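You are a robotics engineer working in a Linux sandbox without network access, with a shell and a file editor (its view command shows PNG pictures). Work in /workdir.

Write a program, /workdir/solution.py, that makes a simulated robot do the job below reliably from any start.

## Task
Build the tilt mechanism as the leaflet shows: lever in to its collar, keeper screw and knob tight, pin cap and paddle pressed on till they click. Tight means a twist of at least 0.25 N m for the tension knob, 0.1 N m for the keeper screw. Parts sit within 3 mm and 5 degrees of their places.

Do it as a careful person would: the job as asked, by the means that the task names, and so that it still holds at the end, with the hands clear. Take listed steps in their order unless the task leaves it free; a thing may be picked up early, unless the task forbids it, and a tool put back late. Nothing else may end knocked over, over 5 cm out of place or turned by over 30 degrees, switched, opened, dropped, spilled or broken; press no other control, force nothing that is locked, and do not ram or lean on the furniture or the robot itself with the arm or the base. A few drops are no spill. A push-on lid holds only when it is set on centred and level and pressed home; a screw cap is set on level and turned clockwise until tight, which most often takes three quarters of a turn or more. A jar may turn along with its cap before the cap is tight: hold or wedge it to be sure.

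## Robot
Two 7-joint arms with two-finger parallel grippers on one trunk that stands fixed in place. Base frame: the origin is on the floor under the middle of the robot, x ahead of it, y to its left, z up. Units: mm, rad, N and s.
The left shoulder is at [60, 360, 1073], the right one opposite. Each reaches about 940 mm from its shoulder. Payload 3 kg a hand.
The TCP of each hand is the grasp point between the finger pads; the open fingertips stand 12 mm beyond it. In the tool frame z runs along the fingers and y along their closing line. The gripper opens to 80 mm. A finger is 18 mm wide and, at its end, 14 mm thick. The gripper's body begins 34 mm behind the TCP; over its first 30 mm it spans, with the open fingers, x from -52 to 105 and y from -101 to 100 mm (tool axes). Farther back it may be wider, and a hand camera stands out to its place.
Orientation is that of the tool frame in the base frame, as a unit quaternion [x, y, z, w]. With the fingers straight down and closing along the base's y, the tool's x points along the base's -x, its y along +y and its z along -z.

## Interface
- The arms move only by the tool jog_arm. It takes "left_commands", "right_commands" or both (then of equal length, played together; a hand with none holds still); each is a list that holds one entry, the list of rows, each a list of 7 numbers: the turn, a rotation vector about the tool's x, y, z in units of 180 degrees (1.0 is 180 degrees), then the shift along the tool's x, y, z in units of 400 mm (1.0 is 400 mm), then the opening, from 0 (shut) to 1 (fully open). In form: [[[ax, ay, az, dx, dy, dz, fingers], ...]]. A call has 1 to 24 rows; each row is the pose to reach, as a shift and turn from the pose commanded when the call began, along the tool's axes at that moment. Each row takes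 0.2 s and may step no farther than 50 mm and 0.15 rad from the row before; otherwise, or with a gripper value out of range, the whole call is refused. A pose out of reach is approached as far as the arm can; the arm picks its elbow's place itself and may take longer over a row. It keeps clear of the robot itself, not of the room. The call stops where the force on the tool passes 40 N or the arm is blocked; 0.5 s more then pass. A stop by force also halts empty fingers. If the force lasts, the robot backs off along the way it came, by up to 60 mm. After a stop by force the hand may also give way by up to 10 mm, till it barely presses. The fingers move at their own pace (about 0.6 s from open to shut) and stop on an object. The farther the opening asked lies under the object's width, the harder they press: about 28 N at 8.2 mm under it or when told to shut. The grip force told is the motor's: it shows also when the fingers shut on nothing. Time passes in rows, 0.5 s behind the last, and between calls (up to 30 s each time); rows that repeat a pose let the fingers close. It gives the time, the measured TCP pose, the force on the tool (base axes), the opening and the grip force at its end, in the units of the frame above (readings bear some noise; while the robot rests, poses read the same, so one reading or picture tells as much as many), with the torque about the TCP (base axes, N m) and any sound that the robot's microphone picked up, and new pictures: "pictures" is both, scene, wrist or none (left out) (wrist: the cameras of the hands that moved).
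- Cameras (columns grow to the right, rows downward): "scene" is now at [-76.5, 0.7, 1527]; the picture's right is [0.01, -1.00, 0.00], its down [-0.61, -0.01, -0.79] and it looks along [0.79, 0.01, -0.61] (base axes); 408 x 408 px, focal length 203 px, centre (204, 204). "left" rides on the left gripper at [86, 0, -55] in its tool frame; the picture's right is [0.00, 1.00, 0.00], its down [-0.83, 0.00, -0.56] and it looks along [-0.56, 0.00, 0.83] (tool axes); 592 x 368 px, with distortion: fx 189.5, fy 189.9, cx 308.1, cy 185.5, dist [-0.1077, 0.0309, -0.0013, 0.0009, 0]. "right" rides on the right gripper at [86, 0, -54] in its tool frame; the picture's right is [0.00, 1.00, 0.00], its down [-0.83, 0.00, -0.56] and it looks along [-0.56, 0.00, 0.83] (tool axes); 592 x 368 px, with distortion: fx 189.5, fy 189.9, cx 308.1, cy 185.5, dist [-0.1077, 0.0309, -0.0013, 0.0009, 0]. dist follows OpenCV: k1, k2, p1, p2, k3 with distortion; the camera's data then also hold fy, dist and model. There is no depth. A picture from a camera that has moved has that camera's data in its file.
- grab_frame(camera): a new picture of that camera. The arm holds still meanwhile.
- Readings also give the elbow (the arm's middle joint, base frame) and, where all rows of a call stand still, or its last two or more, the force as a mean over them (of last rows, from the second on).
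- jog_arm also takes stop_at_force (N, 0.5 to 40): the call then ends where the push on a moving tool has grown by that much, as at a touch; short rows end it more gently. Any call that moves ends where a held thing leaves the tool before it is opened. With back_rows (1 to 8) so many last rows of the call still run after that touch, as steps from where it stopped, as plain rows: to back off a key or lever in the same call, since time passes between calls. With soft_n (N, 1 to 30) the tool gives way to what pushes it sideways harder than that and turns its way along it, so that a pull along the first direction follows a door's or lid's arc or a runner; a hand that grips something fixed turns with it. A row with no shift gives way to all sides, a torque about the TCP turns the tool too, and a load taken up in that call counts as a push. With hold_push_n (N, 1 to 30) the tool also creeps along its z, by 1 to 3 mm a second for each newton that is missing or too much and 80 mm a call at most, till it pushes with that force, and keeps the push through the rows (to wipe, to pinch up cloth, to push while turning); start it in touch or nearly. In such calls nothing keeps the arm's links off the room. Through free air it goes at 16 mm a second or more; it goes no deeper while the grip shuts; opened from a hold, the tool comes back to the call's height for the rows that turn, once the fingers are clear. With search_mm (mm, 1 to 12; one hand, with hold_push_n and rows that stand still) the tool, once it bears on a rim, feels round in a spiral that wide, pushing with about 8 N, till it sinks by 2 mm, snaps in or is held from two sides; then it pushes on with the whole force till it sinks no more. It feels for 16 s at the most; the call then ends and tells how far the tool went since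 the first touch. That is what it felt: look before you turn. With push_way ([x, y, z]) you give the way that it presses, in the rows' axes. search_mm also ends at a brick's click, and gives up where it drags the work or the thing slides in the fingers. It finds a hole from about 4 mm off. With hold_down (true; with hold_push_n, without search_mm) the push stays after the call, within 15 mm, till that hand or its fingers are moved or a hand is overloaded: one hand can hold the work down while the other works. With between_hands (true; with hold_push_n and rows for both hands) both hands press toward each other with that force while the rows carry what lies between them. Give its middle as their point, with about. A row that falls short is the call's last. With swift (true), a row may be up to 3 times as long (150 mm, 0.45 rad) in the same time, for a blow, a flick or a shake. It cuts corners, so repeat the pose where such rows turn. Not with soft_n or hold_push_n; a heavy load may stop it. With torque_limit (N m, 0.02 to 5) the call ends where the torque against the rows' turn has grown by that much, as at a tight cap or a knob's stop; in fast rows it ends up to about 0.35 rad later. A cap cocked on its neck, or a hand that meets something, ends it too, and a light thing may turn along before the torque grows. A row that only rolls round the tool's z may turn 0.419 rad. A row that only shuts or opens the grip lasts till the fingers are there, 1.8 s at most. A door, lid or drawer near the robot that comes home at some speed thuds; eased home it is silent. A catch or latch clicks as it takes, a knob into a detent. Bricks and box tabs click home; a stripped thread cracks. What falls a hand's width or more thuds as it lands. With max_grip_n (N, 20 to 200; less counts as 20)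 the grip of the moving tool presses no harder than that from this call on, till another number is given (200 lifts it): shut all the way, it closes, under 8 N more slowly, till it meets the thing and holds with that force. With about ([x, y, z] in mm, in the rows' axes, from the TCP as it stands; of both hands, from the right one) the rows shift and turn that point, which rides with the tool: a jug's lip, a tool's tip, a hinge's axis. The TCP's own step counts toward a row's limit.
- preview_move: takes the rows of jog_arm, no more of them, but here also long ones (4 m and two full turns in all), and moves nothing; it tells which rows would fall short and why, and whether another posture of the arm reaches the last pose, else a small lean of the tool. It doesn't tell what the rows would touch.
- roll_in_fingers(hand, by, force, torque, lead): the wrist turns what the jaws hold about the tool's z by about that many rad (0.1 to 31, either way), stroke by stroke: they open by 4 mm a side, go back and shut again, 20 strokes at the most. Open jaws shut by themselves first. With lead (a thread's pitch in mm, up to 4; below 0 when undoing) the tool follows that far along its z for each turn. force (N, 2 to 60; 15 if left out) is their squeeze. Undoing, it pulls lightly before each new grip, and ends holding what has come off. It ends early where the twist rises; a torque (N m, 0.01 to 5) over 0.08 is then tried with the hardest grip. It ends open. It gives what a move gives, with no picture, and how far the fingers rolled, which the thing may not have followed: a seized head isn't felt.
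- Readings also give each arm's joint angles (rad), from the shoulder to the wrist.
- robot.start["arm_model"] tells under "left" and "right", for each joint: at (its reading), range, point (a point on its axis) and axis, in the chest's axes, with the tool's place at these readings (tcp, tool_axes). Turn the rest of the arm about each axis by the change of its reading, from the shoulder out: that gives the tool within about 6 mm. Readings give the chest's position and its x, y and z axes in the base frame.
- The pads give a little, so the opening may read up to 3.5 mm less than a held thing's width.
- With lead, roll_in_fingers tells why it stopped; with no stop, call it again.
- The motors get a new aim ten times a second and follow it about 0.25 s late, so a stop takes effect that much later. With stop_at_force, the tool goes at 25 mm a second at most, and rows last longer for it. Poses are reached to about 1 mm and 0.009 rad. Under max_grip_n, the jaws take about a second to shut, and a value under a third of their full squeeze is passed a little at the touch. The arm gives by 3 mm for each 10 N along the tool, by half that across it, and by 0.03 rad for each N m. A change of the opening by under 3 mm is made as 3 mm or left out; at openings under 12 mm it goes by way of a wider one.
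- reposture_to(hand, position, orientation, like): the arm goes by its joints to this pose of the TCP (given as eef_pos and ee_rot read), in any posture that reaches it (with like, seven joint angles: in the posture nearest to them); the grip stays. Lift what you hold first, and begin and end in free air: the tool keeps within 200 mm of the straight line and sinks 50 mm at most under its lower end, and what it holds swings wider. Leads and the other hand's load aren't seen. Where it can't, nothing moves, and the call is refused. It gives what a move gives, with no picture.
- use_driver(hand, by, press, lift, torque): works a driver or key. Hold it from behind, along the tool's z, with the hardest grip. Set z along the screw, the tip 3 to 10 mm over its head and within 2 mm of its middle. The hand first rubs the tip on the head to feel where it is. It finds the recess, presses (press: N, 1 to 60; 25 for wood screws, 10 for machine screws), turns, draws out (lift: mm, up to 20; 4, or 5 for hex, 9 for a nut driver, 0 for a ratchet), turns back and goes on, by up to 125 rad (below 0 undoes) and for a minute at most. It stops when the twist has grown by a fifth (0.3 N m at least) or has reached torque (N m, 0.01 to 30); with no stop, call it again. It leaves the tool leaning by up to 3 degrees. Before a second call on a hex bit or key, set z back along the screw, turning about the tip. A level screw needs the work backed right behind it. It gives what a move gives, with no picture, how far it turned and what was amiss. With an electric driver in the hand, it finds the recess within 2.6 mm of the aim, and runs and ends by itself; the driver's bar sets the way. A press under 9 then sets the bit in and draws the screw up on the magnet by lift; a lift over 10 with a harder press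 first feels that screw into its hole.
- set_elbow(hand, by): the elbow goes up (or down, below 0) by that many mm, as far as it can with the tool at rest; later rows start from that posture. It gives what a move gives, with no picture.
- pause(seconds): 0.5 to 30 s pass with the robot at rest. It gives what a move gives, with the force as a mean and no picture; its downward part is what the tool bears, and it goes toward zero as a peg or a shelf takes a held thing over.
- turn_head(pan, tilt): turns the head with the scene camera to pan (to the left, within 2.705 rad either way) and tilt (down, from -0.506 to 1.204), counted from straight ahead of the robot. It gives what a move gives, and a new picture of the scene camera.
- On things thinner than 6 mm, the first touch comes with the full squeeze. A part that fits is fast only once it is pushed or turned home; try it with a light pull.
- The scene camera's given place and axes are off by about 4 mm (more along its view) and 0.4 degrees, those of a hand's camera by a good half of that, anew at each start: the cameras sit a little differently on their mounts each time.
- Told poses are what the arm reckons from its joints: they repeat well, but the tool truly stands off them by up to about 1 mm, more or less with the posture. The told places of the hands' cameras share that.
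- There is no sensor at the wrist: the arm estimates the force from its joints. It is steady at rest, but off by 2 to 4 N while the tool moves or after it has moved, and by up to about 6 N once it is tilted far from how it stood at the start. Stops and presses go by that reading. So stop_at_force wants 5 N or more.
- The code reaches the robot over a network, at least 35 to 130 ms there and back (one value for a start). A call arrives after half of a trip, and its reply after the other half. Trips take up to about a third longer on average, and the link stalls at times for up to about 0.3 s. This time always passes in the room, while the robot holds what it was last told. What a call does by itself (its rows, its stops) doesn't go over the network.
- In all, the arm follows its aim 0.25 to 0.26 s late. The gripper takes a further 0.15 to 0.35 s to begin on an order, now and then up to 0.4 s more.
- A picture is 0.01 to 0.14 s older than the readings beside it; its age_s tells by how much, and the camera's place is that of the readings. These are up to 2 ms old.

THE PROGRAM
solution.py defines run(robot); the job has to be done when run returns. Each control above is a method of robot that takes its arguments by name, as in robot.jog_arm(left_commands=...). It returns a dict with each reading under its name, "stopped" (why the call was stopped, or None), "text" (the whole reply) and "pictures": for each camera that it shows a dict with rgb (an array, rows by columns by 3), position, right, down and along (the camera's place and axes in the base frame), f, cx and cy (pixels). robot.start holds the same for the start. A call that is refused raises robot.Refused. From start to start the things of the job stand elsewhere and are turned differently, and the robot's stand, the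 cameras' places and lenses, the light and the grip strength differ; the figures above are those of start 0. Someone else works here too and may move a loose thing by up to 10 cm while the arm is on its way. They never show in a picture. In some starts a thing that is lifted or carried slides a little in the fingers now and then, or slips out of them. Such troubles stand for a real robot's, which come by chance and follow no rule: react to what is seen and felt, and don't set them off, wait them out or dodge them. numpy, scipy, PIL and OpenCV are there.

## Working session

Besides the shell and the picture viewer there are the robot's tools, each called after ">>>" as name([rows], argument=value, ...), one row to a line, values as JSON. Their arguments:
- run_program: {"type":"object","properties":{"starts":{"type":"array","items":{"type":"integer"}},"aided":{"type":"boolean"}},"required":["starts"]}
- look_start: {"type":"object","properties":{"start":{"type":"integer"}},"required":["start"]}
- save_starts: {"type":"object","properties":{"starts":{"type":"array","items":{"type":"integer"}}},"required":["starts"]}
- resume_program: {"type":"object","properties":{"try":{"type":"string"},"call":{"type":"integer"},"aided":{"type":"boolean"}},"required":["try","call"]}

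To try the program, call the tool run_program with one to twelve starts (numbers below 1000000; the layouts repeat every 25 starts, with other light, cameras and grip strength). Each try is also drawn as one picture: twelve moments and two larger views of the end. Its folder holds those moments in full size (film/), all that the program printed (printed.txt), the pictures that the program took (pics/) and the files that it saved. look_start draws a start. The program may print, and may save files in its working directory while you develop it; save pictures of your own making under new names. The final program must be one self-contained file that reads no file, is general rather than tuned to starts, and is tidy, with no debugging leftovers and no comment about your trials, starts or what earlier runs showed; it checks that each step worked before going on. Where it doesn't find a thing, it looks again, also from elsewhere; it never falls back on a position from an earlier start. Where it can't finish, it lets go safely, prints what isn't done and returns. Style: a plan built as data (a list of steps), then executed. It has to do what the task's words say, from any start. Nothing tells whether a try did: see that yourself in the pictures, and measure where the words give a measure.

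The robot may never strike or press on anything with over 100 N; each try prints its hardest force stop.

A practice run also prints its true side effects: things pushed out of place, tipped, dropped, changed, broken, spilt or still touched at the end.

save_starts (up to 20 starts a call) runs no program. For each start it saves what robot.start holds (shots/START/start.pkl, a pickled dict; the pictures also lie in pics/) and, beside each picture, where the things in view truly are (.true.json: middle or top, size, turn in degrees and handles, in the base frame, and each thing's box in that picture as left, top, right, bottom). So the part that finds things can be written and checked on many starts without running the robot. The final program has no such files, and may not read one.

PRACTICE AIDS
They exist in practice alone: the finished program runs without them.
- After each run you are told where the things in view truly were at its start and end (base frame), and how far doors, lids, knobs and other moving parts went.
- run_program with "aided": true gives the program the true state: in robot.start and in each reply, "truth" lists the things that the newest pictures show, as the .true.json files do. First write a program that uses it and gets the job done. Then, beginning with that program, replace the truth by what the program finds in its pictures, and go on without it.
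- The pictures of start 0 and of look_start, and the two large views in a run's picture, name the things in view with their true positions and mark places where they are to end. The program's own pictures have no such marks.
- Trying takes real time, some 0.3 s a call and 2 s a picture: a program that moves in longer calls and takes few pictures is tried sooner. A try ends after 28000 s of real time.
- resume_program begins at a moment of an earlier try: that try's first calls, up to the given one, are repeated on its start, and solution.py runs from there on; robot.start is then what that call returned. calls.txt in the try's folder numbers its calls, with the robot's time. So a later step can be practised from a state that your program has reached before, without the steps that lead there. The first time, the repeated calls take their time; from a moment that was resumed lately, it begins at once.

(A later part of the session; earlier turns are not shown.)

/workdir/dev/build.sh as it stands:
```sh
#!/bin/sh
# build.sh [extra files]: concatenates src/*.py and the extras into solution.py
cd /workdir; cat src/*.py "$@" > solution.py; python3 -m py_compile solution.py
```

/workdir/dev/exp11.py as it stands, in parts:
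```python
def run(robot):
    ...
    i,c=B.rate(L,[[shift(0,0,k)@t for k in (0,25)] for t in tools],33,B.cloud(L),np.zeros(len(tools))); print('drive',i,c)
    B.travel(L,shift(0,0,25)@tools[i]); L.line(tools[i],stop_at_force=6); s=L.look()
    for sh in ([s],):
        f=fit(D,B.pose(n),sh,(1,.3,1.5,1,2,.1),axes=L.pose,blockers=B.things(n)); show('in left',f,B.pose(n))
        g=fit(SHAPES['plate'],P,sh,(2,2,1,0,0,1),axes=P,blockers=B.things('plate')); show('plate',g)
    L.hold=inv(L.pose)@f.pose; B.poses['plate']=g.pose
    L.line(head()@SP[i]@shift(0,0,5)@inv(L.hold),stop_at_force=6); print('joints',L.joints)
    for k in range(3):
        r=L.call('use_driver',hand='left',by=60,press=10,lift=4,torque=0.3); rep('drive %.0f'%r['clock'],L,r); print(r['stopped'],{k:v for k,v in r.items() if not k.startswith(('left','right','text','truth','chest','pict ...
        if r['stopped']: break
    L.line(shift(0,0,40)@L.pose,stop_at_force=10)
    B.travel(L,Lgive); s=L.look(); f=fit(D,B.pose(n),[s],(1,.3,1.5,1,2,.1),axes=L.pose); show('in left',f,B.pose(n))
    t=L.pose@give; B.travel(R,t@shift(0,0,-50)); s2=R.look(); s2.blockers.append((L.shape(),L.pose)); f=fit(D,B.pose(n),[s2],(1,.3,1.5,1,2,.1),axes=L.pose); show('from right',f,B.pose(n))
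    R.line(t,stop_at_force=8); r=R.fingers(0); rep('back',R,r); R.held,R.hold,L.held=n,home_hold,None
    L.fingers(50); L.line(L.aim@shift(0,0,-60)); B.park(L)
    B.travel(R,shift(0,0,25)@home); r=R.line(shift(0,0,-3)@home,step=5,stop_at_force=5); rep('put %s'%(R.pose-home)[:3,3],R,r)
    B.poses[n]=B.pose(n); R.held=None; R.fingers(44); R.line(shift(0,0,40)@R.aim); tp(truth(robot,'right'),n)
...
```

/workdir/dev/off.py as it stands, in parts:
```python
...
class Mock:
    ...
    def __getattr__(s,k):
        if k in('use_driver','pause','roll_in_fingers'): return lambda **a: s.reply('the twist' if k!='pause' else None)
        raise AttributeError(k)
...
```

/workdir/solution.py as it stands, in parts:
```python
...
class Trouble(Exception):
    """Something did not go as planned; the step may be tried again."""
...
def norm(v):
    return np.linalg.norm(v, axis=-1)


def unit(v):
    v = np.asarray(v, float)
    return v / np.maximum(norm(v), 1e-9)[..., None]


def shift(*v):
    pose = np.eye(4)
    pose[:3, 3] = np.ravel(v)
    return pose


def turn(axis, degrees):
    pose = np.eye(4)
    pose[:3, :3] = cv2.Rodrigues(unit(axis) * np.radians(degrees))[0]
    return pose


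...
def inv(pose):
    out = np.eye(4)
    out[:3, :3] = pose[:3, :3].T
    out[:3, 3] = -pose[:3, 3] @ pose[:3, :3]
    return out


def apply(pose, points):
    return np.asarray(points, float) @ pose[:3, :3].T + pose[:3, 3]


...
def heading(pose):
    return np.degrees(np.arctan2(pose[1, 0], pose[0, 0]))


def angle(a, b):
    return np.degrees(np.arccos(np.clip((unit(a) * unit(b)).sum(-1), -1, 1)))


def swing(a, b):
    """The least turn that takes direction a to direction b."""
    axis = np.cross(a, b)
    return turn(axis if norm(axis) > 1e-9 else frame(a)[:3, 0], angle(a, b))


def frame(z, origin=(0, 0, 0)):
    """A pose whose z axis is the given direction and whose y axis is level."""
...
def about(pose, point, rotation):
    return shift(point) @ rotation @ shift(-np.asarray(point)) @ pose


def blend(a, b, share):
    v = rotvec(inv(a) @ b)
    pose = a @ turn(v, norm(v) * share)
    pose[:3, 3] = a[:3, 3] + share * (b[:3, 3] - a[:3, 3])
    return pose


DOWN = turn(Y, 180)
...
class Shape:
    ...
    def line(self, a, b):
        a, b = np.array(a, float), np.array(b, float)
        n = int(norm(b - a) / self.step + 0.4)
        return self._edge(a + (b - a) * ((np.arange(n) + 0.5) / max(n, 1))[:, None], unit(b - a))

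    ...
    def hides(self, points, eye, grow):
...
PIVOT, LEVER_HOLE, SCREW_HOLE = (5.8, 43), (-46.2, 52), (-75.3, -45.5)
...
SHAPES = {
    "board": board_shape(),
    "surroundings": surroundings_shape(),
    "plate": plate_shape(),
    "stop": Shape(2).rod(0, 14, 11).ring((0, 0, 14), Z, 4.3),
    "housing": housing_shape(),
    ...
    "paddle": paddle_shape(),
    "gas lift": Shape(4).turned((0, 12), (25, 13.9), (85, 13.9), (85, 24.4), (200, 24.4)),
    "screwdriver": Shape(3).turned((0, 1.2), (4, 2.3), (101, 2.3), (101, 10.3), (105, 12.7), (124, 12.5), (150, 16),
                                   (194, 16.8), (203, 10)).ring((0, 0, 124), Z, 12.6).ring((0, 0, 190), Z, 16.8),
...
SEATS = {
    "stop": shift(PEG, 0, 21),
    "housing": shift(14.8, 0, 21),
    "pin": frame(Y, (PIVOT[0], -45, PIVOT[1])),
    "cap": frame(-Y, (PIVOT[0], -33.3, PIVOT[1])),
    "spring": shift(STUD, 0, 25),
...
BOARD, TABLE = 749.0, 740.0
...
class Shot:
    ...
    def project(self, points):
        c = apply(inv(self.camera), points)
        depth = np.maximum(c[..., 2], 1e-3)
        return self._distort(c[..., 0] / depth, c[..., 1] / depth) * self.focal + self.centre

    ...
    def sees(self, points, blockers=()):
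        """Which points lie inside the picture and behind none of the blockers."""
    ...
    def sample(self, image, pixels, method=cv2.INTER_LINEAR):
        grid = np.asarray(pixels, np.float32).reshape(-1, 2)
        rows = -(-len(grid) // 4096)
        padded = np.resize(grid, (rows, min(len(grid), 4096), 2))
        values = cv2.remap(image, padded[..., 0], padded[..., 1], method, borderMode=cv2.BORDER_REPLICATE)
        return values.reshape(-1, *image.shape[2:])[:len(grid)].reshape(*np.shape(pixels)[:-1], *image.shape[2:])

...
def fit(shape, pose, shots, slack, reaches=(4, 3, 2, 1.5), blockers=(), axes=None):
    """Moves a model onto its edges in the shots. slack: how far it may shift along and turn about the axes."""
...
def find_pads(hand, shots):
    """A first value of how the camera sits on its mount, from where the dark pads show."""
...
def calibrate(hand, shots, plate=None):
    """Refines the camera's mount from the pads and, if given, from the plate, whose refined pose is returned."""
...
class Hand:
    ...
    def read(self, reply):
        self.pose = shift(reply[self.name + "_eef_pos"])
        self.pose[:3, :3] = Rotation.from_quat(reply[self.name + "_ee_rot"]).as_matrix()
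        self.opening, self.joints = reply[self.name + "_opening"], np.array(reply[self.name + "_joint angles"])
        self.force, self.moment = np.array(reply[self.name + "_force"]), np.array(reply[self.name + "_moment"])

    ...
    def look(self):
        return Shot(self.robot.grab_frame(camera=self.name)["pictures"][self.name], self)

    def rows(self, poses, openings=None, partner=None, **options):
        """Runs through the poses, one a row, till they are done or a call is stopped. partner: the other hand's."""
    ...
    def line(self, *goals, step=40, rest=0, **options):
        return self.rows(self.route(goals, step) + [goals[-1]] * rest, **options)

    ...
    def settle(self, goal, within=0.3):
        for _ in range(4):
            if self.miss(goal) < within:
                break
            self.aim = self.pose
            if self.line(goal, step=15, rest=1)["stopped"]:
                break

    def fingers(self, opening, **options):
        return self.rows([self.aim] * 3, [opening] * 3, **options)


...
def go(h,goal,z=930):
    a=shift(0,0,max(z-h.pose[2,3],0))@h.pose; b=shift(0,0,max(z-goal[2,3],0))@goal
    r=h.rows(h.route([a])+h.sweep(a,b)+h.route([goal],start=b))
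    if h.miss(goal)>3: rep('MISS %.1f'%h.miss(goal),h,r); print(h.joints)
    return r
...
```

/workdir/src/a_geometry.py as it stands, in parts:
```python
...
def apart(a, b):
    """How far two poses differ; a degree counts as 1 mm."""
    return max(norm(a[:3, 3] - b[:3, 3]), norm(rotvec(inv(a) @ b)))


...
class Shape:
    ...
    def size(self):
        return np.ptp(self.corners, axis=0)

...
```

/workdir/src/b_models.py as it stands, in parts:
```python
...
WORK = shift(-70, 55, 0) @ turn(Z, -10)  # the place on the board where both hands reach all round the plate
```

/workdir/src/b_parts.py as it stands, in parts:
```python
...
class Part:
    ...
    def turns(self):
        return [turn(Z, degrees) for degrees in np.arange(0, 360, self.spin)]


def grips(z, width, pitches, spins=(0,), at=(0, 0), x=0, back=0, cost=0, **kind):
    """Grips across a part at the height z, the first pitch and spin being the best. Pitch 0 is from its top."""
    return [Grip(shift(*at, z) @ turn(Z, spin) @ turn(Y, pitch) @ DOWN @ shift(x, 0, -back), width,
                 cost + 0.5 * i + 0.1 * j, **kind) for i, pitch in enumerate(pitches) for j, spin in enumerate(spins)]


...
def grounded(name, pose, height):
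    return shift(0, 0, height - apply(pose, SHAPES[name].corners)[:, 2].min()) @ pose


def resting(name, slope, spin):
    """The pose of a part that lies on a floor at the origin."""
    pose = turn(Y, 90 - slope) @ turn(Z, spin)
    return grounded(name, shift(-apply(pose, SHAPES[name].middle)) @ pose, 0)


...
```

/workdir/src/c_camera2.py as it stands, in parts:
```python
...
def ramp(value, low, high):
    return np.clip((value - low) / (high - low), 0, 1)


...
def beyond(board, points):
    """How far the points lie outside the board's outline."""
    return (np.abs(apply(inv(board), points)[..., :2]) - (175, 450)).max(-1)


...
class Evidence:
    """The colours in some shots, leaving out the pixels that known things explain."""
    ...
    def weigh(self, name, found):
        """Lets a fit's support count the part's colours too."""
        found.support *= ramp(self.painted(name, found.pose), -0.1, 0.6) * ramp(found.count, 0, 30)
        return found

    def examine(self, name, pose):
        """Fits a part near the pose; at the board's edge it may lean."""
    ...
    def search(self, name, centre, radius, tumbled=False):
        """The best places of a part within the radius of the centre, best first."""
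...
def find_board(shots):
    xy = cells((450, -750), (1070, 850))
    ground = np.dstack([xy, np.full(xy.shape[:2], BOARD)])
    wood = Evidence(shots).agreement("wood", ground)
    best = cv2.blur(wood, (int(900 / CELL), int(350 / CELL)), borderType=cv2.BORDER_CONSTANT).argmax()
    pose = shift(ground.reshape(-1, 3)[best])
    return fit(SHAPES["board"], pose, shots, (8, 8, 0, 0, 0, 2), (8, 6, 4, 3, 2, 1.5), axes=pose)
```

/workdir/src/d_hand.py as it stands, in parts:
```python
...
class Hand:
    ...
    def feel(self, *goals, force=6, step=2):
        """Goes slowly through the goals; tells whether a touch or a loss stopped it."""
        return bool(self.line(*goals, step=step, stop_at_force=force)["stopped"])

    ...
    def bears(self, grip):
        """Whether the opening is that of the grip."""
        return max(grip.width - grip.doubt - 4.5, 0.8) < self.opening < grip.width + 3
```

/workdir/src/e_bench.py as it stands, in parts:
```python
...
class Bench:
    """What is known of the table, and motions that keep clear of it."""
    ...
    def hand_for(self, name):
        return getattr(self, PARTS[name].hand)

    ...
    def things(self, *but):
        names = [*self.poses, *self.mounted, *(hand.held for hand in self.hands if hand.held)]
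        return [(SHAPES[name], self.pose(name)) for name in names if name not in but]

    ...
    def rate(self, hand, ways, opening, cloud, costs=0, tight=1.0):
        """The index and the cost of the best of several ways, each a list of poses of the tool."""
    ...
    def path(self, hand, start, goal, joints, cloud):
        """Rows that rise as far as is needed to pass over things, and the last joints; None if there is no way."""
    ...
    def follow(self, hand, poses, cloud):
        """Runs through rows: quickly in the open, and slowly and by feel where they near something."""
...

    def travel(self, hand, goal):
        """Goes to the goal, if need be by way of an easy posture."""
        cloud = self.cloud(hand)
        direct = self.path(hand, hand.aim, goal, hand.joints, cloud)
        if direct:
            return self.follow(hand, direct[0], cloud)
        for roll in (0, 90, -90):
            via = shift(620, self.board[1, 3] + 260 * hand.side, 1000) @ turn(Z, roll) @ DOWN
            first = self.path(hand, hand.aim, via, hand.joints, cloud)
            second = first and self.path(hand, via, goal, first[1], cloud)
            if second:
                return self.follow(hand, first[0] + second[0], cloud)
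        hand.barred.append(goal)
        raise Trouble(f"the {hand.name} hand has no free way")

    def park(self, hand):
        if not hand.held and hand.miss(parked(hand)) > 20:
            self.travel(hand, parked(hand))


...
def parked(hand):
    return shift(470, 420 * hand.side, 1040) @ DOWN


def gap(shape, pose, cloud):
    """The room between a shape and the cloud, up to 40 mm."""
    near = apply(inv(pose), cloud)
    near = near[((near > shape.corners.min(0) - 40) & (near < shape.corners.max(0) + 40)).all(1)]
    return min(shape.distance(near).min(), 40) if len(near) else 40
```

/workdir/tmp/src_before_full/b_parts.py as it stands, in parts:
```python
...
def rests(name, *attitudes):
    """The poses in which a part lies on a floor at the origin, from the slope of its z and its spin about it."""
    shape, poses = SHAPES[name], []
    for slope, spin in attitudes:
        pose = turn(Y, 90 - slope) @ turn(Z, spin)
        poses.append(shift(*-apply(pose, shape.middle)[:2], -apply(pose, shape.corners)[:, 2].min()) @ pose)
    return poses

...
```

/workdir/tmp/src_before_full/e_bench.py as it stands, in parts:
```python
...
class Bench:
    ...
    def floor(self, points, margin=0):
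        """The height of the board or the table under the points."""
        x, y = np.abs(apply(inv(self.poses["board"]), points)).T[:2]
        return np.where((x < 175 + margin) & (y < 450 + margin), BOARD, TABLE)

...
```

```bash
cd /workdir; python3 - <<'EOF'
p='/workdir/src/e_bench.py'; s=open(p).read()
old=s[s.index('    def travel(self'):s.index('    def park(self')]
new='''    def journey(self, hand, goal, cloud):
        """The rows to the goal, if need be by way of an easy posture."""
        direct = self.path(hand, hand.aim, goal, hand.joints, cloud)
        if direct:
            return direct[0]
        for roll in (0, 90, -90):
            via = shift(620, self.board[1, 3] + 260 * hand.side, 1000) @ turn(Z, roll) @ DOWN
            first = self.path(hand, hand.aim, via, hand.joints, cloud)
            second = first and self.path(hand, via, goal, first[1], cloud)
            if second:
                return first[0] + second[0]
        hand.barred.append(goal)
        raise Trouble(f"the {hand.name} hand has no free way")

    def travel(self, hand, goal, opening=None):
        """Goes to the goal and ends there with the given opening."""
        opening, cloud = hand.asked if opening is None else opening, self.cloud(hand)
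        hand.fingers(min(hand.asked, opening))
        self.follow(hand, self.journey(hand, goal, cloud), cloud)
        hand.fingers(opening)

'''
s=s.replace(old,new)
open(p,'w').write(s)
EOF
cat > src/f_sight.py <<'EOF'


# ---------------------------------------------------------------- looking

def view(bench, hand, points, distance, earlier=(), *unhidden):
    """A picture of the points from a free side on which little hides them, and on which no earlier one was taken."""
    bench.park(hand.other)
    target, points = (points.min(0) + points.max(0)) / 2, points[::len(points) // 40 + 1]
    blockers = [(shape, inv(pose)) for shape, pose in bench.things(*unhidden)]
    tools, costs = [], []
    for azimuth, tilt, farther in itertools.product(range(-120, 121, 20), (0, -11, -22, 12), (1, 1.35)):
        tool = turn(Z, azimuth) @ turn(Y, tilt) @ DOWN
        camera = tool @ hand.lens
        eye = target - camera[:3, 2] * distance * farther
        hidden = np.any([shape.hides(apply(back, points), apply(back, eye), 0) for shape, back in blockers], 0)
        repeats = sum(ramp(angle(eye - target, shot.camera[:3, 3] - target), 35, 15) for shot in earlier)
        tools.append(shift(eye - camera[:3, 3]) @ tool)
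        costs.append(8 * hidden.mean() + 5 * repeats + abs(tilt) / 30 + 3 * (farther - 1) + apart(tools[-1], hand.aim) / 200)
    best, _ = bench.rate(hand, [[tool] for tool in tools], 80, bench.cloud(hand), costs, 15)
    if best is None:
        raise Trouble(f"the {hand.name} hand has no place to look from")
    bench.travel(hand, tools[best], 80)
    return hand.look()


def views(bench, hand, name, pose, count, earlier=()):
    """Pictures of a part from several sides."""
    shots = list(earlier)
    for _ in range(count):
        shots.append(view(bench, hand, apply(pose, SHAPES[name].cloud), 125 + 0.45 * SHAPES[name].size.max(), shots, name))
    return shots


def looker(bench, name, point):
    """The hand to look at a point with: the part's own, unless the point lies well on the other side."""
    hand = bench.hand_for(name)
    return hand if (point[1] - bench.board[1, 3]) * hand.side > -120 else hand.other


def levelled(bench, name, pose):
    """The pose set flat on the board or the table, if it is nearly so."""
    axis, middle = pose[:3, 2], apply(pose, SHAPES[name].middle)
    for slope, _ in PARTS[name].rests:
        level = unit(axis * (1, 1, 0) + 1e-6 * X) * np.cos(np.radians(slope)) + Z * np.sin(np.radians(slope))
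        flat = about(pose, middle, swing(axis, level))
        for height in (BOARD, TABLE):
            if angle(axis, level) < 6 and abs(grounded(name, flat, height) - flat)[2, 3] < 2.5:
                return grounded(name, flat, height)
    return pose


def confirm(bench, name, pose):
    """Looks closely at where a loose part is thought to be, and notes its pose if it is there."""
    middle = apply(pose, SHAPES[name].middle)
    evidence = Evidence(views(bench, looker(bench, name, middle), name, pose, 2), bench.board, bench.things(name))
    fits = [evidence.examine(name, pose)]
    if fits[0].support < 0.4 or name == "screw":
        fits += evidence.search(name, middle, 20 + 0.6 * SHAPES[name].size.max(), name in bench.tumbled)
    found = max(fits, key=lambda f: f.support)
    if found.support > 0.25:
        bench.poses[name] = levelled(bench, name, found.pose)
    return found.support > 0.25


def locate(bench, name):
    """Makes sure where a loose part lies: looks where it was last seen, then around there, then all over the table."""
    last = bench.poses.pop(name, None)
    if last is not None and confirm(bench, name, last):
        return
    start = apply(bench.board, (0, 400 * bench.hand_for(name).side, 0)) if last is None else apply(last, SHAPES[name].middle)
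    centres = sorted(apply(bench.board, list(itertools.product((-120, 70), range(-450, 451, 180), [0]))), key=lambda c: norm(c - start))
    patch = np.array(list(itertools.product((-60, 0, 60), (-60, 0, 60), [5])))
    for centre in [start * (1, 1, 0) + BOARD * Z] + centres:
        shots = []
        for _ in range(2):
            shots.append(view(bench, looker(bench, name, centre), centre + patch, 200, shots))
        fits = Evidence(shots, bench.board, bench.things()).search(name, centre, 120 + SHAPES[name].size.max() / 2, name in bench.tumbled)
        for found in distinct(name, fits)[:2]:
            if found.support > 0.2 and confirm(bench, name, found.pose):
                return
    bench.tumbled.add(name)
    raise Trouble(f"the {name} is not to be found")


def distinct(name, fits):
    """The fits that are not at the place of a better one."""
    middles = [apply(found.pose, SHAPES[name].middle) for found in fits]
    return [found for i, found in enumerate(fits) if all(norm(middles[i] - other) > 20 for other in middles[:i])]


def fit_plate(bench, pose, shots, slack, reaches):
    """Fits the plate, with what is on it, near the pose."""
    blockers = bench.things("plate", *bench.mounted) + [(SHAPES[name], pose @ seat) for name, seat in bench.mounted.items()]
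    found = fit(SHAPES["plate"], pose, shots, (slack, slack, 1, 0, 0, slack / 2), reaches, blockers, pose)
    found.pose = grounded("plate", found.pose, BOARD)
    return found


def sight_plate(bench, hand, shots=()):
    """Measures the plate anew; if it is not where it was, looks for it around there."""
    plate = bench.poses["plate"]
    shots = list(shots) or views(bench, hand, "plate", plate, 1)
    found = fit_plate(bench, plate, shots, 2, (4, 3, 2, 1.5))
    if found.support < 0.4:
        shots = views(bench, hand, "plate", plate, 2, shots)
        evidence = Evidence(shots, bench.board, bench.things("plate", *bench.mounted))
        poses = [plate] + [found.pose for found in evidence.search("plate", plate[:3, 3], 260)]
        found = max((fit_plate(bench, pose, shots, 6, (8, 6, 4, 3, 2, 1.5)) for pose in poses), key=lambda f: f.support)
        if found.support < 0.25:
            raise Trouble("the plate is not to be found")
    bench.poses["plate"], bench.watcher = found.pose, hand


def check_load(bench, hand, shot):
    """Measures how the part lies in the fingers."""
    name = hand.held
    slack = (1, 0.3, 1.5, 1, 2, 0.1) if name == "screwdriver" else (1, 0.3, 0.5, 0.2, 3 if name == "screw" else 0.4, 0.2)
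    found = fit(SHAPES[name], bench.pose(name), [shot], slack, (6, 4, 3, 2, 1.5) if name == "screwdriver" else (4, 3, 2, 1.5),
                bench.things(name), hand.pose)
    hand.grip = replace(hand.grip, pose=inv(found.pose) @ hand.pose)


def check_seat(bench, hand, name):
    """Looks whether a part is where it was put on the plate, and returns its pose there; if not, it counts as loose."""
    shots = []
    for _ in range(3):
        shots = views(bench, hand, name, bench.pose(name), 1, shots)
        sight_plate(bench, hand, shots)
        put = bench.pose(name)
        found = fit(SHAPES[name], put, shots, (2, 2, 2, 2, 2, 2), (5, 4, 3, 2, 1.5), bench.things(name))
        off = norm(apply(found.pose, SHAPES[name].middle) - bench.middle(name))
        if found.support > 0.15 and off < 3.5 and angle(found.pose[:3, 2], put[:3, 2]) < 9:
            return inv(bench.poses["plate"]) @ found.pose
    del bench.mounted[name]
    bench.poses[name] = found.pose
    bench.tumbled.add(name)
    raise Trouble(f"the {name} is not in its seat")


def survey(bench):
    """Looks over the table with both hands, and finds the board and the parts."""
    shots = []
    for hand, places in ((bench.left, ((630, 170), (740, 200), (750, 440), (630, 460))),
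                         (bench.right, ((630, -70), (740, -100), (750, -340), (630, -360)))):
        own = [hand.look()]
        for x, y in places:
            hand.line(shift(x, y, 925) @ turn(Y, 12 * (x > 700)) @ DOWN)
            own.append(hand.look())
        hand.line(parked(hand))
        find_pads(hand, own[:3])
        calibrate(hand, own)
        shots += own
    board = find_board(shots)
    if board.support < 0.15:
        raise Trouble("the parts board is not to be found")
    bench.poses = {"board": board.pose, "surroundings": board.pose}
    ground = apply(board.pose, list(itertools.product(range(-160, 161, 10), range(-430, 431, 10), [0])))
    for hand in bench.hands:
        colours = [shot.sample(shot.smooth, shot.project(ground[shot.sees(ground)])) for shot in shots if shot.hand is hand]
        hand.wood = np.median(np.vstack(colours), 0)
    for name in PARTS:
        found = Evidence(shots, bench.board, bench.things()).search(name, bench.board[:3, 3], 999)[0]
        if found.support > 0.15:
            bench.poses[name] = levelled(bench, name, found.pose)


def calibrate_cameras(bench):
    for hand in bench.hands[::-1]:
        shots = views(bench, hand, "plate", bench.poses["plate"], 4)
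        sight_plate(bench, hand, shots)
        bench.poses["plate"] = grounded("plate", calibrate(hand, shots, bench.poses["plate"]), BOARD)
EOF
cat > src/g_moves.py <<'EOF'


# ---------------------------------------------------------------- choosing grips, picking up and setting down

@dataclass
class Place:
    """Where a part is taken or let go."""
    pose: np.ndarray
    shifts: np.ndarray  # from that pose to where the part comes from, in the base frame
    play: float  # how much wider than the part the fingers stand
    rated: dict = field(default_factory=dict)


@dataclass
class Move:
    cost: float
    hand: Hand
    name: str
    grip: Grip
    source: np.ndarray  # the part's pose, turned as the grip wants it
    target: Place


def on_floor(pose):
    return Place(pose, np.outer((0, 20, 50), Z), 12)


def in_seat(bench, name):
    seat, way = bench.seat(name), np.array(PARTS[name].way, float)
    return Place(seat, np.linspace(way[-1], way[0], 3) @ seat[:3, :3].T, 8)


def access(bench, hand, name, grip, place, cloud):
    """The cost of having a part in the grip at the place, and its pose there with the best of its turns."""
    if (hand, grip) not in place.rated:
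        poses = [place.pose @ spin for spin in PARTS[name].turns]
        ways = [[shift(step) @ pose @ grip.pose for step in place.shifts] for pose in poses]
        ways = [[way[0], way[0] @ shift(0, 0, -40), *way[1:]] for way in ways]
        best, cost = bench.rate(hand, ways, grip.width + place.play, cloud)
        place.rated[hand, grip] = cost, None if best is None else poses[best]
    return place.rated[hand, grip]


def transfer(bench, hands, name, source, target, rough, gone=()):
    """The cheapest move of a part from one place to another if the things named in gone were away, or None."""
    loose = bench.points(name, "plate", "board", *bench.mounted, *gone)
    if min(gap(SHAPES[name], shift(step) @ target.pose, loose) for step in target.shifts) < 2 and source.pose is not target.pose:
        return None
    cloud, best = bench.points(name, *gone), None
    for grip, hand in itertools.product(sorted(PARTS[name].grips, key=lambda g: g.cost), hands):
        if (best and best.cost < grip.cost + 1.5) or (grip.rough and not rough):
            continue
        cost = grip.cost
        for place in sorted((source, target), key=lambda p: -len(p.rated)):
            cost += access(bench, hand, name, grip, place, cloud)[0] if cost < np.inf else 0
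        if cost < (best.cost if best else np.inf):
            best = Move(cost, hand, name, grip, source.rated[hand, grip][1], target)
    return best


def free_places(bench, name):
    """Poses in which a part can stand free and away from the work; roomy and near ones come first."""
    shape, rest = SHAPES[name], resting(name, *PARTS[name].rests[0])
    spots = apply(bench.board, list(itertools.product(range(-150, 61, 10), range(-550, 551, 10), [0])))
    spots[:, 2] = floor(bench.board, spots)
    cloud, radius = bench.points(name), np.ptp(apply(rest, shape.corners), axis=0)[:2].min() / 2
    room = np.minimum(cKDTree(cloud[:, :2]).query(spots[:, :2])[0], np.abs(beyond(bench.board, spots)) + 15) - radius
    merit = np.minimum(room, 70) - 0.08 * norm(spots - bench.middle(name))
    merit[(room < 24) | (norm(spots - (bench.board @ WORK)[:3, 3]) < 190 + radius)] = -np.inf
    for _ in range(6):
        if merit.max() == -np.inf:
            return
        spot = spots[merit.argmax()]
        merit[norm(spots - spot) < 60] = -np.inf
        for yaw in range(0, 360, 30):
            pose = shift(spot) @ turn(Z, yaw) @ rest
            if gap(shape, pose, cloud) > 15 and np.ptp(floor(bench.board, apply(pose, shape.corners), -4)) == 0:
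                yield yaw, pose


def stopover(bench, name, onward=None, gone=()):
    """A move of a part to a free place, from which its own hand gets it to the onward place; or None."""
    part, own, source = PARTS[name], bench.hand_for(name), on_floor(bench.poses[name])
    cloud, moves = bench.points(name, *gone), []
    for place, hands, rough in [(source, bench.hands, True)] + [(onward, [own], False)] * bool(onward):
        if all(access(bench, hand, name, grip, place, cloud)[0] == np.inf
               for hand in hands for grip in part.grips if rough or not grip.rough):
            return None
    for tip, (yaw, pose) in itertools.product((0, 32), free_places(bench, name)):
        if (moves and tip) or len(moves) > 5 or (yaw and not tip and part.spin < 180 and part.rests[0] == UPRIGHT):
            continue
        tipped = about(pose, apply(pose, SHAPES[name].middle), turn(pose[:3, 1], tip))
        target = on_floor(grounded(name, tipped, apply(pose, SHAPES[name].corners)[:, 2].min()))
        move = transfer(bench, [own, own.other], name, source, target, True, gone)
        second = move and onward and transfer(bench, [own], name, on_floor(pose), onward, False, gone)
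        if second or (move and not onward):
            moves.append(replace(move, cost=move.cost + (second.cost if second else 0)))
    return min(moves, key=lambda move: move.cost, default=None)


def pick(bench, move):
    """Looks once more from right above, takes the part and lifts it."""
    hand, name, grip = move.hand, move.name, move.grip
    bench.park(hand.other)
    bench.travel(hand, shift(0, 0, 50) @ move.source @ grip.pose, grip.width + 12)
    shot, blockers = hand.look(), bench.things(name)
    found = fit(SHAPES[name], move.source, [shot], (2, 2, 0.1, 0.1, 0.1, 2), blockers=blockers)
    if Evidence([shot], bench.board, blockers).weigh(name, found).support < 0.1:
        raise Trouble(f"the {name} is no longer where it was")
    bench.poses[name], tool = found.pose, found.pose @ grip.pose
    hand.feel(shift(0, 0, 40) @ tool, shift(0, 0, 8) @ tool, step=5)
    hand.feel(tool)
    arrived = norm(hand.pose[:3, 3] - tool[:3, 3]) < 2.5
    if arrived:
        hand.fingers(PARTS[name].squeeze)
    if not (arrived and hand.bears(grip)):
        hand.barred.append(tool)
        hand.fingers(grip.width + 12)
        hand.feel(shift(0, 0, 50) @ hand.aim, force=12, step=5)
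        raise Trouble(f"the {hand.name} hand did not get hold of the {name}")
    x, _, z = (inv(tool) @ hand.pose)[:3, 3]
    hand.held, hand.grip = name, replace(grip, pose=grip.pose @ shift(x, 0, z))
    del bench.poses[name]
    hand.line(shift(0, 0, 25) @ hand.aim, step=6)
    if not hand.bears(grip):
        raise Trouble(f"the {name} did not stay in the {hand.name} hand")


def approach(bench, hand, place):
    """Carries the load to where its way into the place begins; returns the turn that it has there."""
    cost, pose = access(bench, hand, hand.held, hand.grip, replace(place, rated={}), bench.cloud(hand))
    if cost == np.inf:
        raise Trouble(f"there is no room to place the {hand.held}")
    bench.travel(hand, shift(place.shifts[-1]) @ pose @ hand.grip.pose)
    return inv(place.pose) @ pose


def let_go(hand):
    hand.fingers(hand.grip.width + 8)
    hand.held = hand.grip = None
    hand.feel(hand.aim @ shift(0, 0, -45), force=12, step=5)


def set_down(bench, hand, place):
    name = hand.held
    spin = approach(bench, hand, replace(place, shifts=place.shifts[:2]))
    check_load(bench, hand, hand.look())
    hand.feel(shift(0, 0, -4) @ place.pose @ spin @ hand.grip.pose, force=10 if name == "plate" else 5)
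    bench.poses[name] = levelled(bench, name, bench.pose(name))
    let_go(hand)


def set_aside(bench, name):
    locate(bench, name)
    move = stopover(bench, name)
    if not move:
        raise Trouble(f"the {name} can't be moved out of the way")
    pick(bench, move)
    set_down(bench, move.hand, move.target)


def movable(bench, *but):
    return [name for name in ("stop", "housing", "cap", "spring", "sleeve", "knob", "keeper", "screw", "paddle")
            if name in bench.poses and name not in but]


def fetch(bench, name, target, hands):
    """Takes a part in a grip that suits the target. Where there is none, the part or its neighbours are moved first."""
    for _ in range(6):
        locate(bench, name)
        pose, middle = bench.poses[name], bench.middle(name)
        options = lambda *gone: (transfer(bench, hands, name, on_floor(pose), replace(target, rated={}), False, gone),
                                 lambda: stopover(bench, name, replace(target, rated={}), gone))
        direct, indirect = options()
        leans = PARTS[name].rests[0] == UPRIGHT and 6 < angle(pose[:3, 2], Z) < 45
        move = direct if direct and not leans else indirect() or direct
        if move:
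            pick(bench, move)
            if move is direct:
                return move.hand
            set_down(bench, move.hand, move.target)
            continue
        others = sorted(movable(bench, name), key=lambda n: norm(bench.middle(n) - [middle, target.pose[:3, 3]]).min())
        for count in range(1, len(others) + 1):
            direct, indirect = options(*others[:count])
            if direct or indirect():
                set_aside(bench, others[count - 1])
                break
        else:
            break
    raise Trouble(f"there is no way to take the {name}")
EOF
cat > src/h_steps.py <<'EOF'


# ---------------------------------------------------------------- the steps

DRIVER = "screwdriver"
NUDGES = [np.zeros(3)] * 2 + [apply(turn(Z, degrees), (size, 0, 0)) for size, degrees in
                              ((1, 0), (1, 180), (1, 90), (1, 270), (2, 45), (2, 225), (2, 135), (2, 315))]
# The screwdriver's pose as it passes from hand to hand, and the left hand's grips from behind.
MEETING = frame((0, 1, 1), (620, -120, 900)) @ turn(Z, 180)
FROM_BEHIND = grips(177, 33, (0,), (0, 180))
# Where the left hand holds against the push of the right one.
BACKINGS = {"cap": SEATS["pin"] @ shift(0, 0, 91.5), "paddle": frame(Y, (LEVER_HOLE[0], 33, 36))}


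def clear_ground(bench, poses):
    """Moves aside what stands where the plate is to come."""
    for name in movable(bench):
        if min(gap(SHAPES["plate"], pose, apply(bench.pose(name), SHAPES[name].cloud)) for pose in poses) < 9:
            set_aside(bench, name)


def draw_plate(bench):
    """Hooks the shut fingers behind the nearer cheek and draws the plate toward the robot."""
    plate = bench.poses["plate"]
    side = -np.sign(plate[0, 1])
    pull = shift(side * plate[:3, 1] * np.clip(plate[0, 3] - 740, 30, 120))
    clear_ground(bench, [blend(plate, pull @ plate, share) for share in (0.5, 1)])
    hooks = [plate @ shift(-5, 10 * side, 56) @ turn(Z, -90 * side) @ turn(Y, pitch) @ DOWN for pitch in (-15, -22, -29)]
    rated = [(*bench.rate(hand, [[hook, shift(0, 0, 40) @ hook] for hook in hooks], 0, bench.points()), hand) for hand in bench.hands]
    best, _, hand = min(rated, key=lambda r: r[1])
    if best is None:
        raise Trouble("the plate is out of reach")
    bench.park(hand.other)
    bench.travel(hand, shift(0, 0, 40) @ hooks[best], 0)
    if not hand.feel(hooks[best], step=4):
        hand.feel(shift(10 * side * plate[:3, 1]) @ pull @ hooks[best], force=25, step=5)
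        bench.poses["plate"] = pull @ plate
    hand.feel(shift(-6 * side * plate[:3, 1]) @ hand.aim, shift(0, 0, 40) @ hand.aim, force=15, step=5)


def bring_plate(bench):
    work = bench.board @ WORK
    clear_ground(bench, [work])
    locate(bench, "plate")
    plate = bench.poses["plate"]
    if apart(plate, work) > 6:
        if not transfer(bench, bench.hands, "plate", on_floor(plate), on_floor(work), False, movable(bench)):
            draw_plate(bench)
        hand = fetch(bench, "plate", on_floor(work), bench.hands)
        set_down(bench, hand, on_floor(work))
        sight_plate(bench, hand)
    if apart(bench.poses["plate"], work) > 10:
        raise Trouble("the plate is not at the place for the work")


def bring(bench, name):
    """Fetches a part and holds it before its seat; returns the turn that it has there."""
    hand = bench.hand_for(name)
    if bench.watcher is not hand:
        sight_plate(bench, hand)
    fetch(bench, name, in_seat(bench, name), [hand])
    return approach(bench, hand, in_seat(bench, name))


def take_aim(bench, hand):
    """Measures the load and, where enough of it shows, the plate in one picture."""
    shot = hand.look()
    shot.blockers.append((hand.other.shape(), hand.other.pose))
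    check_load(bench, hand, shot)
    found = fit_plate(bench, bench.poses["plate"], [shot], 1.5, (4, 3, 2, 1.5))
    if found.support > 0.3 and found.count > 100:
        bench.poses["plate"] = found.pose


def insert(bench, hand, spin):
    """Slides the load into its seat by feel; where it bears on something, tries a little to the sides."""
    name, part = hand.held, PARTS[hand.held]
    take_aim(bench, hand)
    seat, way = bench.seat(name), np.array(part.way, float)
    at = lambda point: seat @ shift(point) @ spin @ hand.grip.pose
    hand.feel(at(way[0]))
    hand.settle(at(way[0]))
    depth = way[0, 2]
    for count, nudge in enumerate(NUDGES):
        ahead = [(*way[np.abs(way[:, 2] - depth).argmin(), :2], depth), *way[way[:, 2] < depth], way[-1] - 3 * Z]
        hand.feel(*(at(point + nudge) for point in ahead), force=9 if count else 6)
        if not hand.bears(hand.grip):
            raise Trouble(f"the {name} has left the fingers")
        depth = (inv(seat) @ bench.pose(name))[2, 3]
        if depth - way[-1, 2] <= part.home:
            bench.mounted[name] = inv(bench.poses["plate"]) @ seat @ shift(way[-1])
            return
        hand.line(shift(3 * seat[:3, 2]) @ hand.aim, step=3)
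        depth += 3
    hand.feel(shift((way[0, 2] - depth) * seat[:3, 2]) @ hand.aim, force=20, step=4)
    raise Trouble(f"the {name} does not go in")


def mount(bench, name):
    hand = bench.hand_for(name)
    if name not in bench.mounted:
        insert(bench, hand, bring(bench, name))
        let_go(hand)
    check_seat(bench, hand, name)


def touch(bench, hand, spot):
    """Sets the shut fingertips against a spot whose z points out of it; returns the force read before the touch."""
    pitches = [(pitch, spin) for pitch in (-28, -40, -55, 40, 55) for spin in range(0, 360, 15)]
    tips = [turn(Z, spin) @ turn(Y, pitch) @ DOWN @ shift(9.2 * np.sign(pitch), 0, -12.4) for pitch, spin in pitches]
    ways = [[spot @ shift(0, 0, out) @ tip for out in (4, 10, 20)] for tip in tips]
    best, _ = bench.rate(hand, ways, 0, bench.cloud(hand), [abs(pitch) / 15 for pitch, _ in pitches], 0)
    if best is None:
        raise Trouble(f"the {hand.name} hand has no room to press")
    bench.travel(hand, ways[best][-1], 0)
    hand.feel(ways[best][0], step=4)
    hand.settle(ways[best][0], 0.8)
    idle = hand.force
    if not hand.feel(spot @ shift(0, 0, -8) @ tips[best], force=5, step=1):
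        raise Trouble(f"the {hand.name} hand felt nothing to press on")
    return idle


def clicked(bench):
    return any("snap" in sound or "click" in sound for hand in bench.hands for sound in hand.sounds)


def squeeze(bench, idles):
    """Presses with both hands across the plate, equally hard and harder step by step, till it clicks; then eases off."""
    left, right = bench.hands
    ways, starts = [-hand.side * bench.poses["plate"][:3, 1] for hand in bench.hands], [hand.aim for hand in bench.hands]
    for force in (8, 14, 20, 25, 29, 33, 36, 42, 50):
        goals = [shift(way * np.clip((force + (hand.force - idle) @ way) / 2.4, 0, 6)) @ hand.aim
                 for hand, way, idle in zip(bench.hands, ways, idles)]
        reply = left.rows([blend(left.aim, goals[0], 0.5), goals[0]], partner=[blend(right.aim, goals[1], 0.5), goals[1]])
        if clicked(bench) or reply["stopped"]:
            break
    eased = [[blend(hand.aim, shift(-12 * way) @ start, share) for share in np.linspace(0, 1, 9)[1:]]
             for hand, way, start in zip(bench.hands, ways, starts)]
    left.rows(eased[0], partner=eased[1])


def press_on(bench, name):
    """The right hand pushes a part on till it clicks, while the left one holds against it."""
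    left, right = bench.hands
    if name == "paddle" and name not in bench.mounted:
        bench.mounted["lever"] = check_seat(bench, right, "lever")
    spin = None if name in bench.mounted else bring(bench, name)
    if spin is not None:
        left.sounds, right.sounds = [], []
    if not clicked(bench):
        idle = touch(bench, left, bench.poses["plate"] @ BACKINGS[name])
        if spin is not None:
            insert(bench, right, spin)
            let_go(right)
        if not clicked(bench):
            squeeze(bench, (idle, touch(bench, right, bench.pose(name) @ shift(0, 0, SHAPES[name].size[2] + 2))))
        left.feel(shift(15 * bench.poses["plate"][:3, 1]) @ left.aim, force=15, step=5)
    check_seat(bench, right, name)
    if not clicked(bench):
        raise Trouble(f"the {name} has not clicked")


def screw_on_knob(bench):
    """Sets the knob on the stud and turns it till it is down and tight."""
    hand = bench.left
    if "knob" in bench.mounted:
        grip, place = PARTS["knob"].grips[0], on_floor(bench.pose("knob"))
        cost, pose = access(bench, hand, "knob", grip, place, bench.cloud(hand, "knob"))
        if cost == np.inf:
            raise Trouble("there is no room to turn the knob")
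        bench.travel(hand, shift(0, 0, 50) @ pose @ grip.pose, grip.width + 12)
        hand.feel(pose @ grip.pose, step=4)
    else:
        insert(bench, hand, bring(bench, "knob"))
        grip, hand.held, hand.grip = hand.grip, None, None
    to_go = lambda: (inv(bench.seat("knob")) @ hand.pose @ inv(grip.pose))[2, 3]
    tight = False
    while not tight and to_go() > -4:
        by = np.clip((to_go() + 4.5) / 1.5 * 2 * np.pi, 3, 31)
        before, stopped = to_go(), hand.work("roll_in_fingers", by=by, force=30, torque=0.4, lead=1.5)["stopped"]
        tight = "twist" in (stopped or "")
        if before - to_go() < 0.2:
            break
    down = to_go() < 2.5
    if tight and not down:
        hand.work("roll_in_fingers", by=-3, force=30, torque=1, lead=-1.5)
    bench.mounted["knob"] = SEATS["knob"] @ shift(0, 0, 0 if down else to_go())
    hand.asked = 0
    hand.fingers(grip.width + 10)
    hand.feel(shift(0, 0, 45) @ hand.aim, force=12, step=5)
    check_seat(bench, hand, "knob")
    if not (tight and down):
        raise Trouble("the knob is not down and tight")


def hand_over(bench, giver, choices):
    """Passes the screwdriver to the other hand, which takes it in one of the given grips."""
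    taker = giver.other
    bench.park(taker)
    bench.travel(giver, MEETING @ giver.grip.pose)
    shots = [giver.look()]
    check_load(bench, giver, shots[0])
    ways = [[bench.pose(DRIVER) @ grip.pose @ shift(0, 0, -out) for out in (0, 25, 55)] for grip in choices]
    best, _ = bench.rate(taker, ways, 50, bench.cloud(taker))
    if best is None:
        raise Trouble("there is no room to pass the screwdriver")
    bench.travel(taker, ways[best][-1], 50)
    shots.append(taker.look())
    shots[1].blockers.append((giver.shape(), giver.pose))
    pose = fit(SHAPES[DRIVER], bench.pose(DRIVER), shots, (1.5, 1.5, 1.5, 1, 1, 1)).pose
    if not taker.feel(pose @ choices[best].pose, force=8, step=5):
        taker.fingers(0)
    if not taker.bears(choices[best]):
        taker.fingers(50)
        taker.feel(ways[best][-1], force=15, step=5)
        raise Trouble(f"the {taker.name} hand did not get hold of the screwdriver")
    taker.held, taker.grip = DRIVER, choices[best]
    giver.grip = replace(giver.grip, width=42)
    let_go(giver)
    giver.line(giver.aim @ shift(0, 0, -50), step=15)
    bench.park(giver)


def pick_driver(bench):
    locate(bench, DRIVER)
    pose = bench.poses[DRIVER]
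    if bench.driver_home is None:
        bench.driver_home = pose
    move = transfer(bench, [bench.right], DRIVER, on_floor(pose), on_floor(pose), False)
    if move:
        return pick(bench, move)
    fetch(bench, DRIVER, on_floor(bench.driver_home), [bench.right])


def take_driver(bench):
    """Ends with the screwdriver held from behind by the left hand."""
    if bench.left.held != DRIVER:
        if bench.right.held != DRIVER:
            pick_driver(bench)
        hand_over(bench, bench.right, FROM_BEHIND)
        check_load(bench, bench.left, bench.left.look())


def drive_screw(bench):
    """Turns the keeper screw in till it is down and tight."""
    take_driver(bench)
    hand = bench.left
    head = lambda: bench.pose("screw") @ shift(0, 0, SHAPES["screw"].size[2])
    spin = approach(bench, hand, Place(head(), np.outer((6, 30), Z), 0))
    for height in (8, 5):
        take_aim(bench, hand)
        if hand.feel(shift(0, 0, height) @ head() @ spin @ hand.grip.pose, step=3):
            hand.line(shift(0, 0, 5) @ hand.aim, step=3)
    stopped = None
    for _ in range(6):
        reply = hand.work("use_driver", by=60, press=10, lift=4, torque=0.3)
        sunk = min(0.2 * reply.get("turned", 0), (bench.mounted["screw"] - SEATS["screw"])[2, 3])
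        bench.mounted["screw"], stopped = shift(0, 0, -sunk) @ bench.mounted["screw"], reply["stopped"]
        if stopped:
            break
    down = (inv(bench.seat("screw")) @ bench.pose(DRIVER))[2, 3] < SHAPES["screw"].size[2] + 2.5
    hand.feel(shift(0, 0, 30) @ hand.aim, force=15, step=4)
    if not ("twist" in (stopped or "") and down):
        raise Trouble(f"the keeper screw is not down and tight ({stopped})")
    bench.mounted["screw"] = SEATS["screw"]


def return_driver(bench):
    home = bench.driver_home
    if bench.left.held == DRIVER:
        hand_over(bench, bench.left, PARTS[DRIVER].grips)
    if bench.right.held != DRIVER:
        pick_driver(bench)
    set_down(bench, bench.right, on_floor(home))
    locate(bench, DRIVER)
    if apart(bench.poses[DRIVER] @ turn(Z, -heading(inv(home) @ bench.poses[DRIVER])), home) > 20:
        raise Trouble("the screwdriver is not back in its place")


def withdraw(bench):
    for hand in bench.hands:
        bench.park(hand)


# ---------------------------------------------------------------- the plan

PLAN = [
    ("find the parts", survey),
    ("bring the plate within reach of both hands", bring_plate),
    ("calibrate the hand cameras on the plate", calibrate_cameras),
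    ("set the rubber stop on its peg", mount, "stop"),
    ("lower the housing between the cheeks", mount, "housing"),
    ("push the pivot pin through", mount, "pin"),
    ("press the pin cap on", press_on, "cap"),
    ("set the spring over the stud", mount, "spring"),
    ("set the sleeve over the spring", mount, "sleeve"),
    ("lay the washer on the spring", mount, "washer"),
    ("screw the tension knob on tight", screw_on_knob),
    ("push the lever in to its collar", mount, "lever"),
    ("set the keeper over the lever", mount, "keeper"),
    ("set the keeper screw in its hole", mount, "screw"),
    ("tighten the keeper screw", drive_screw),
    ("put the screwdriver back", return_driver),
    ("press the paddle on", press_on, "paddle"),
    ("stand the gas lift in the socket", mount, "gas lift"),
    ("take the hands away", withdraw),
]
TRIES = 5


def recover(bench):
    """After a trouble: notes what the hands have lost, and sets down what they still hold, except the screwdriver."""
    bench.watcher = None
    for hand in bench.hands:
        name = hand.held
        if name and not hand.bears(hand.grip):
            bench.poses[name] = grounded(name, bench.pose(name), BOARD)
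            bench.tumbled.add(name)
            hand.held = hand.grip = None
        elif name == "plate":
            set_down(bench, hand, on_floor(bench.board @ WORK))
        elif name and name != DRIVER:
            cloud = bench.cloud(hand)
            homes = [] if PARTS[name].cradle is None else [bench.board @ PARTS[name].cradle]
            places = (on_floor(pose) for pose in itertools.chain(homes, (pose for _, pose in free_places(bench, name))))
            place = next((p for p in places if access(bench, hand, name, hand.grip, p, cloud)[0] < np.inf), None)
            if place is None:
                raise Trouble(f"there is no place to set the {name} down")
            set_down(bench, hand, place)


def carry_out(bench, action, *arguments):
    """Does one step, recovering and trying again after a trouble; tells whether it is done."""
    for attempt in range(TRIES):
        try:
            if attempt:
                recover(bench)
            action(bench, *arguments)
            return True
        except Trouble as trouble:
            print(f"  trouble: {trouble}")
    return False


def run(robot):
    bench = Bench(robot)
    for index, (title, *step) in enumerate(PLAN):
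        print(title)
        if not carry_out(bench, *step):
            if "board" in bench.poses:
                carry_out(bench, recover)
                if any(hand.held == DRIVER for hand in bench.hands):
                    carry_out(bench, return_driver)
                carry_out(bench, withdraw)
            print("Not done: " + "; ".join(title for title, *_ in PLAN[index:]))
            return
    print("The tilt mechanism is built.")
EOF
sh dev/build.sh; wc solution.py
```

```text
 1850 11342 90757 solution.py
```

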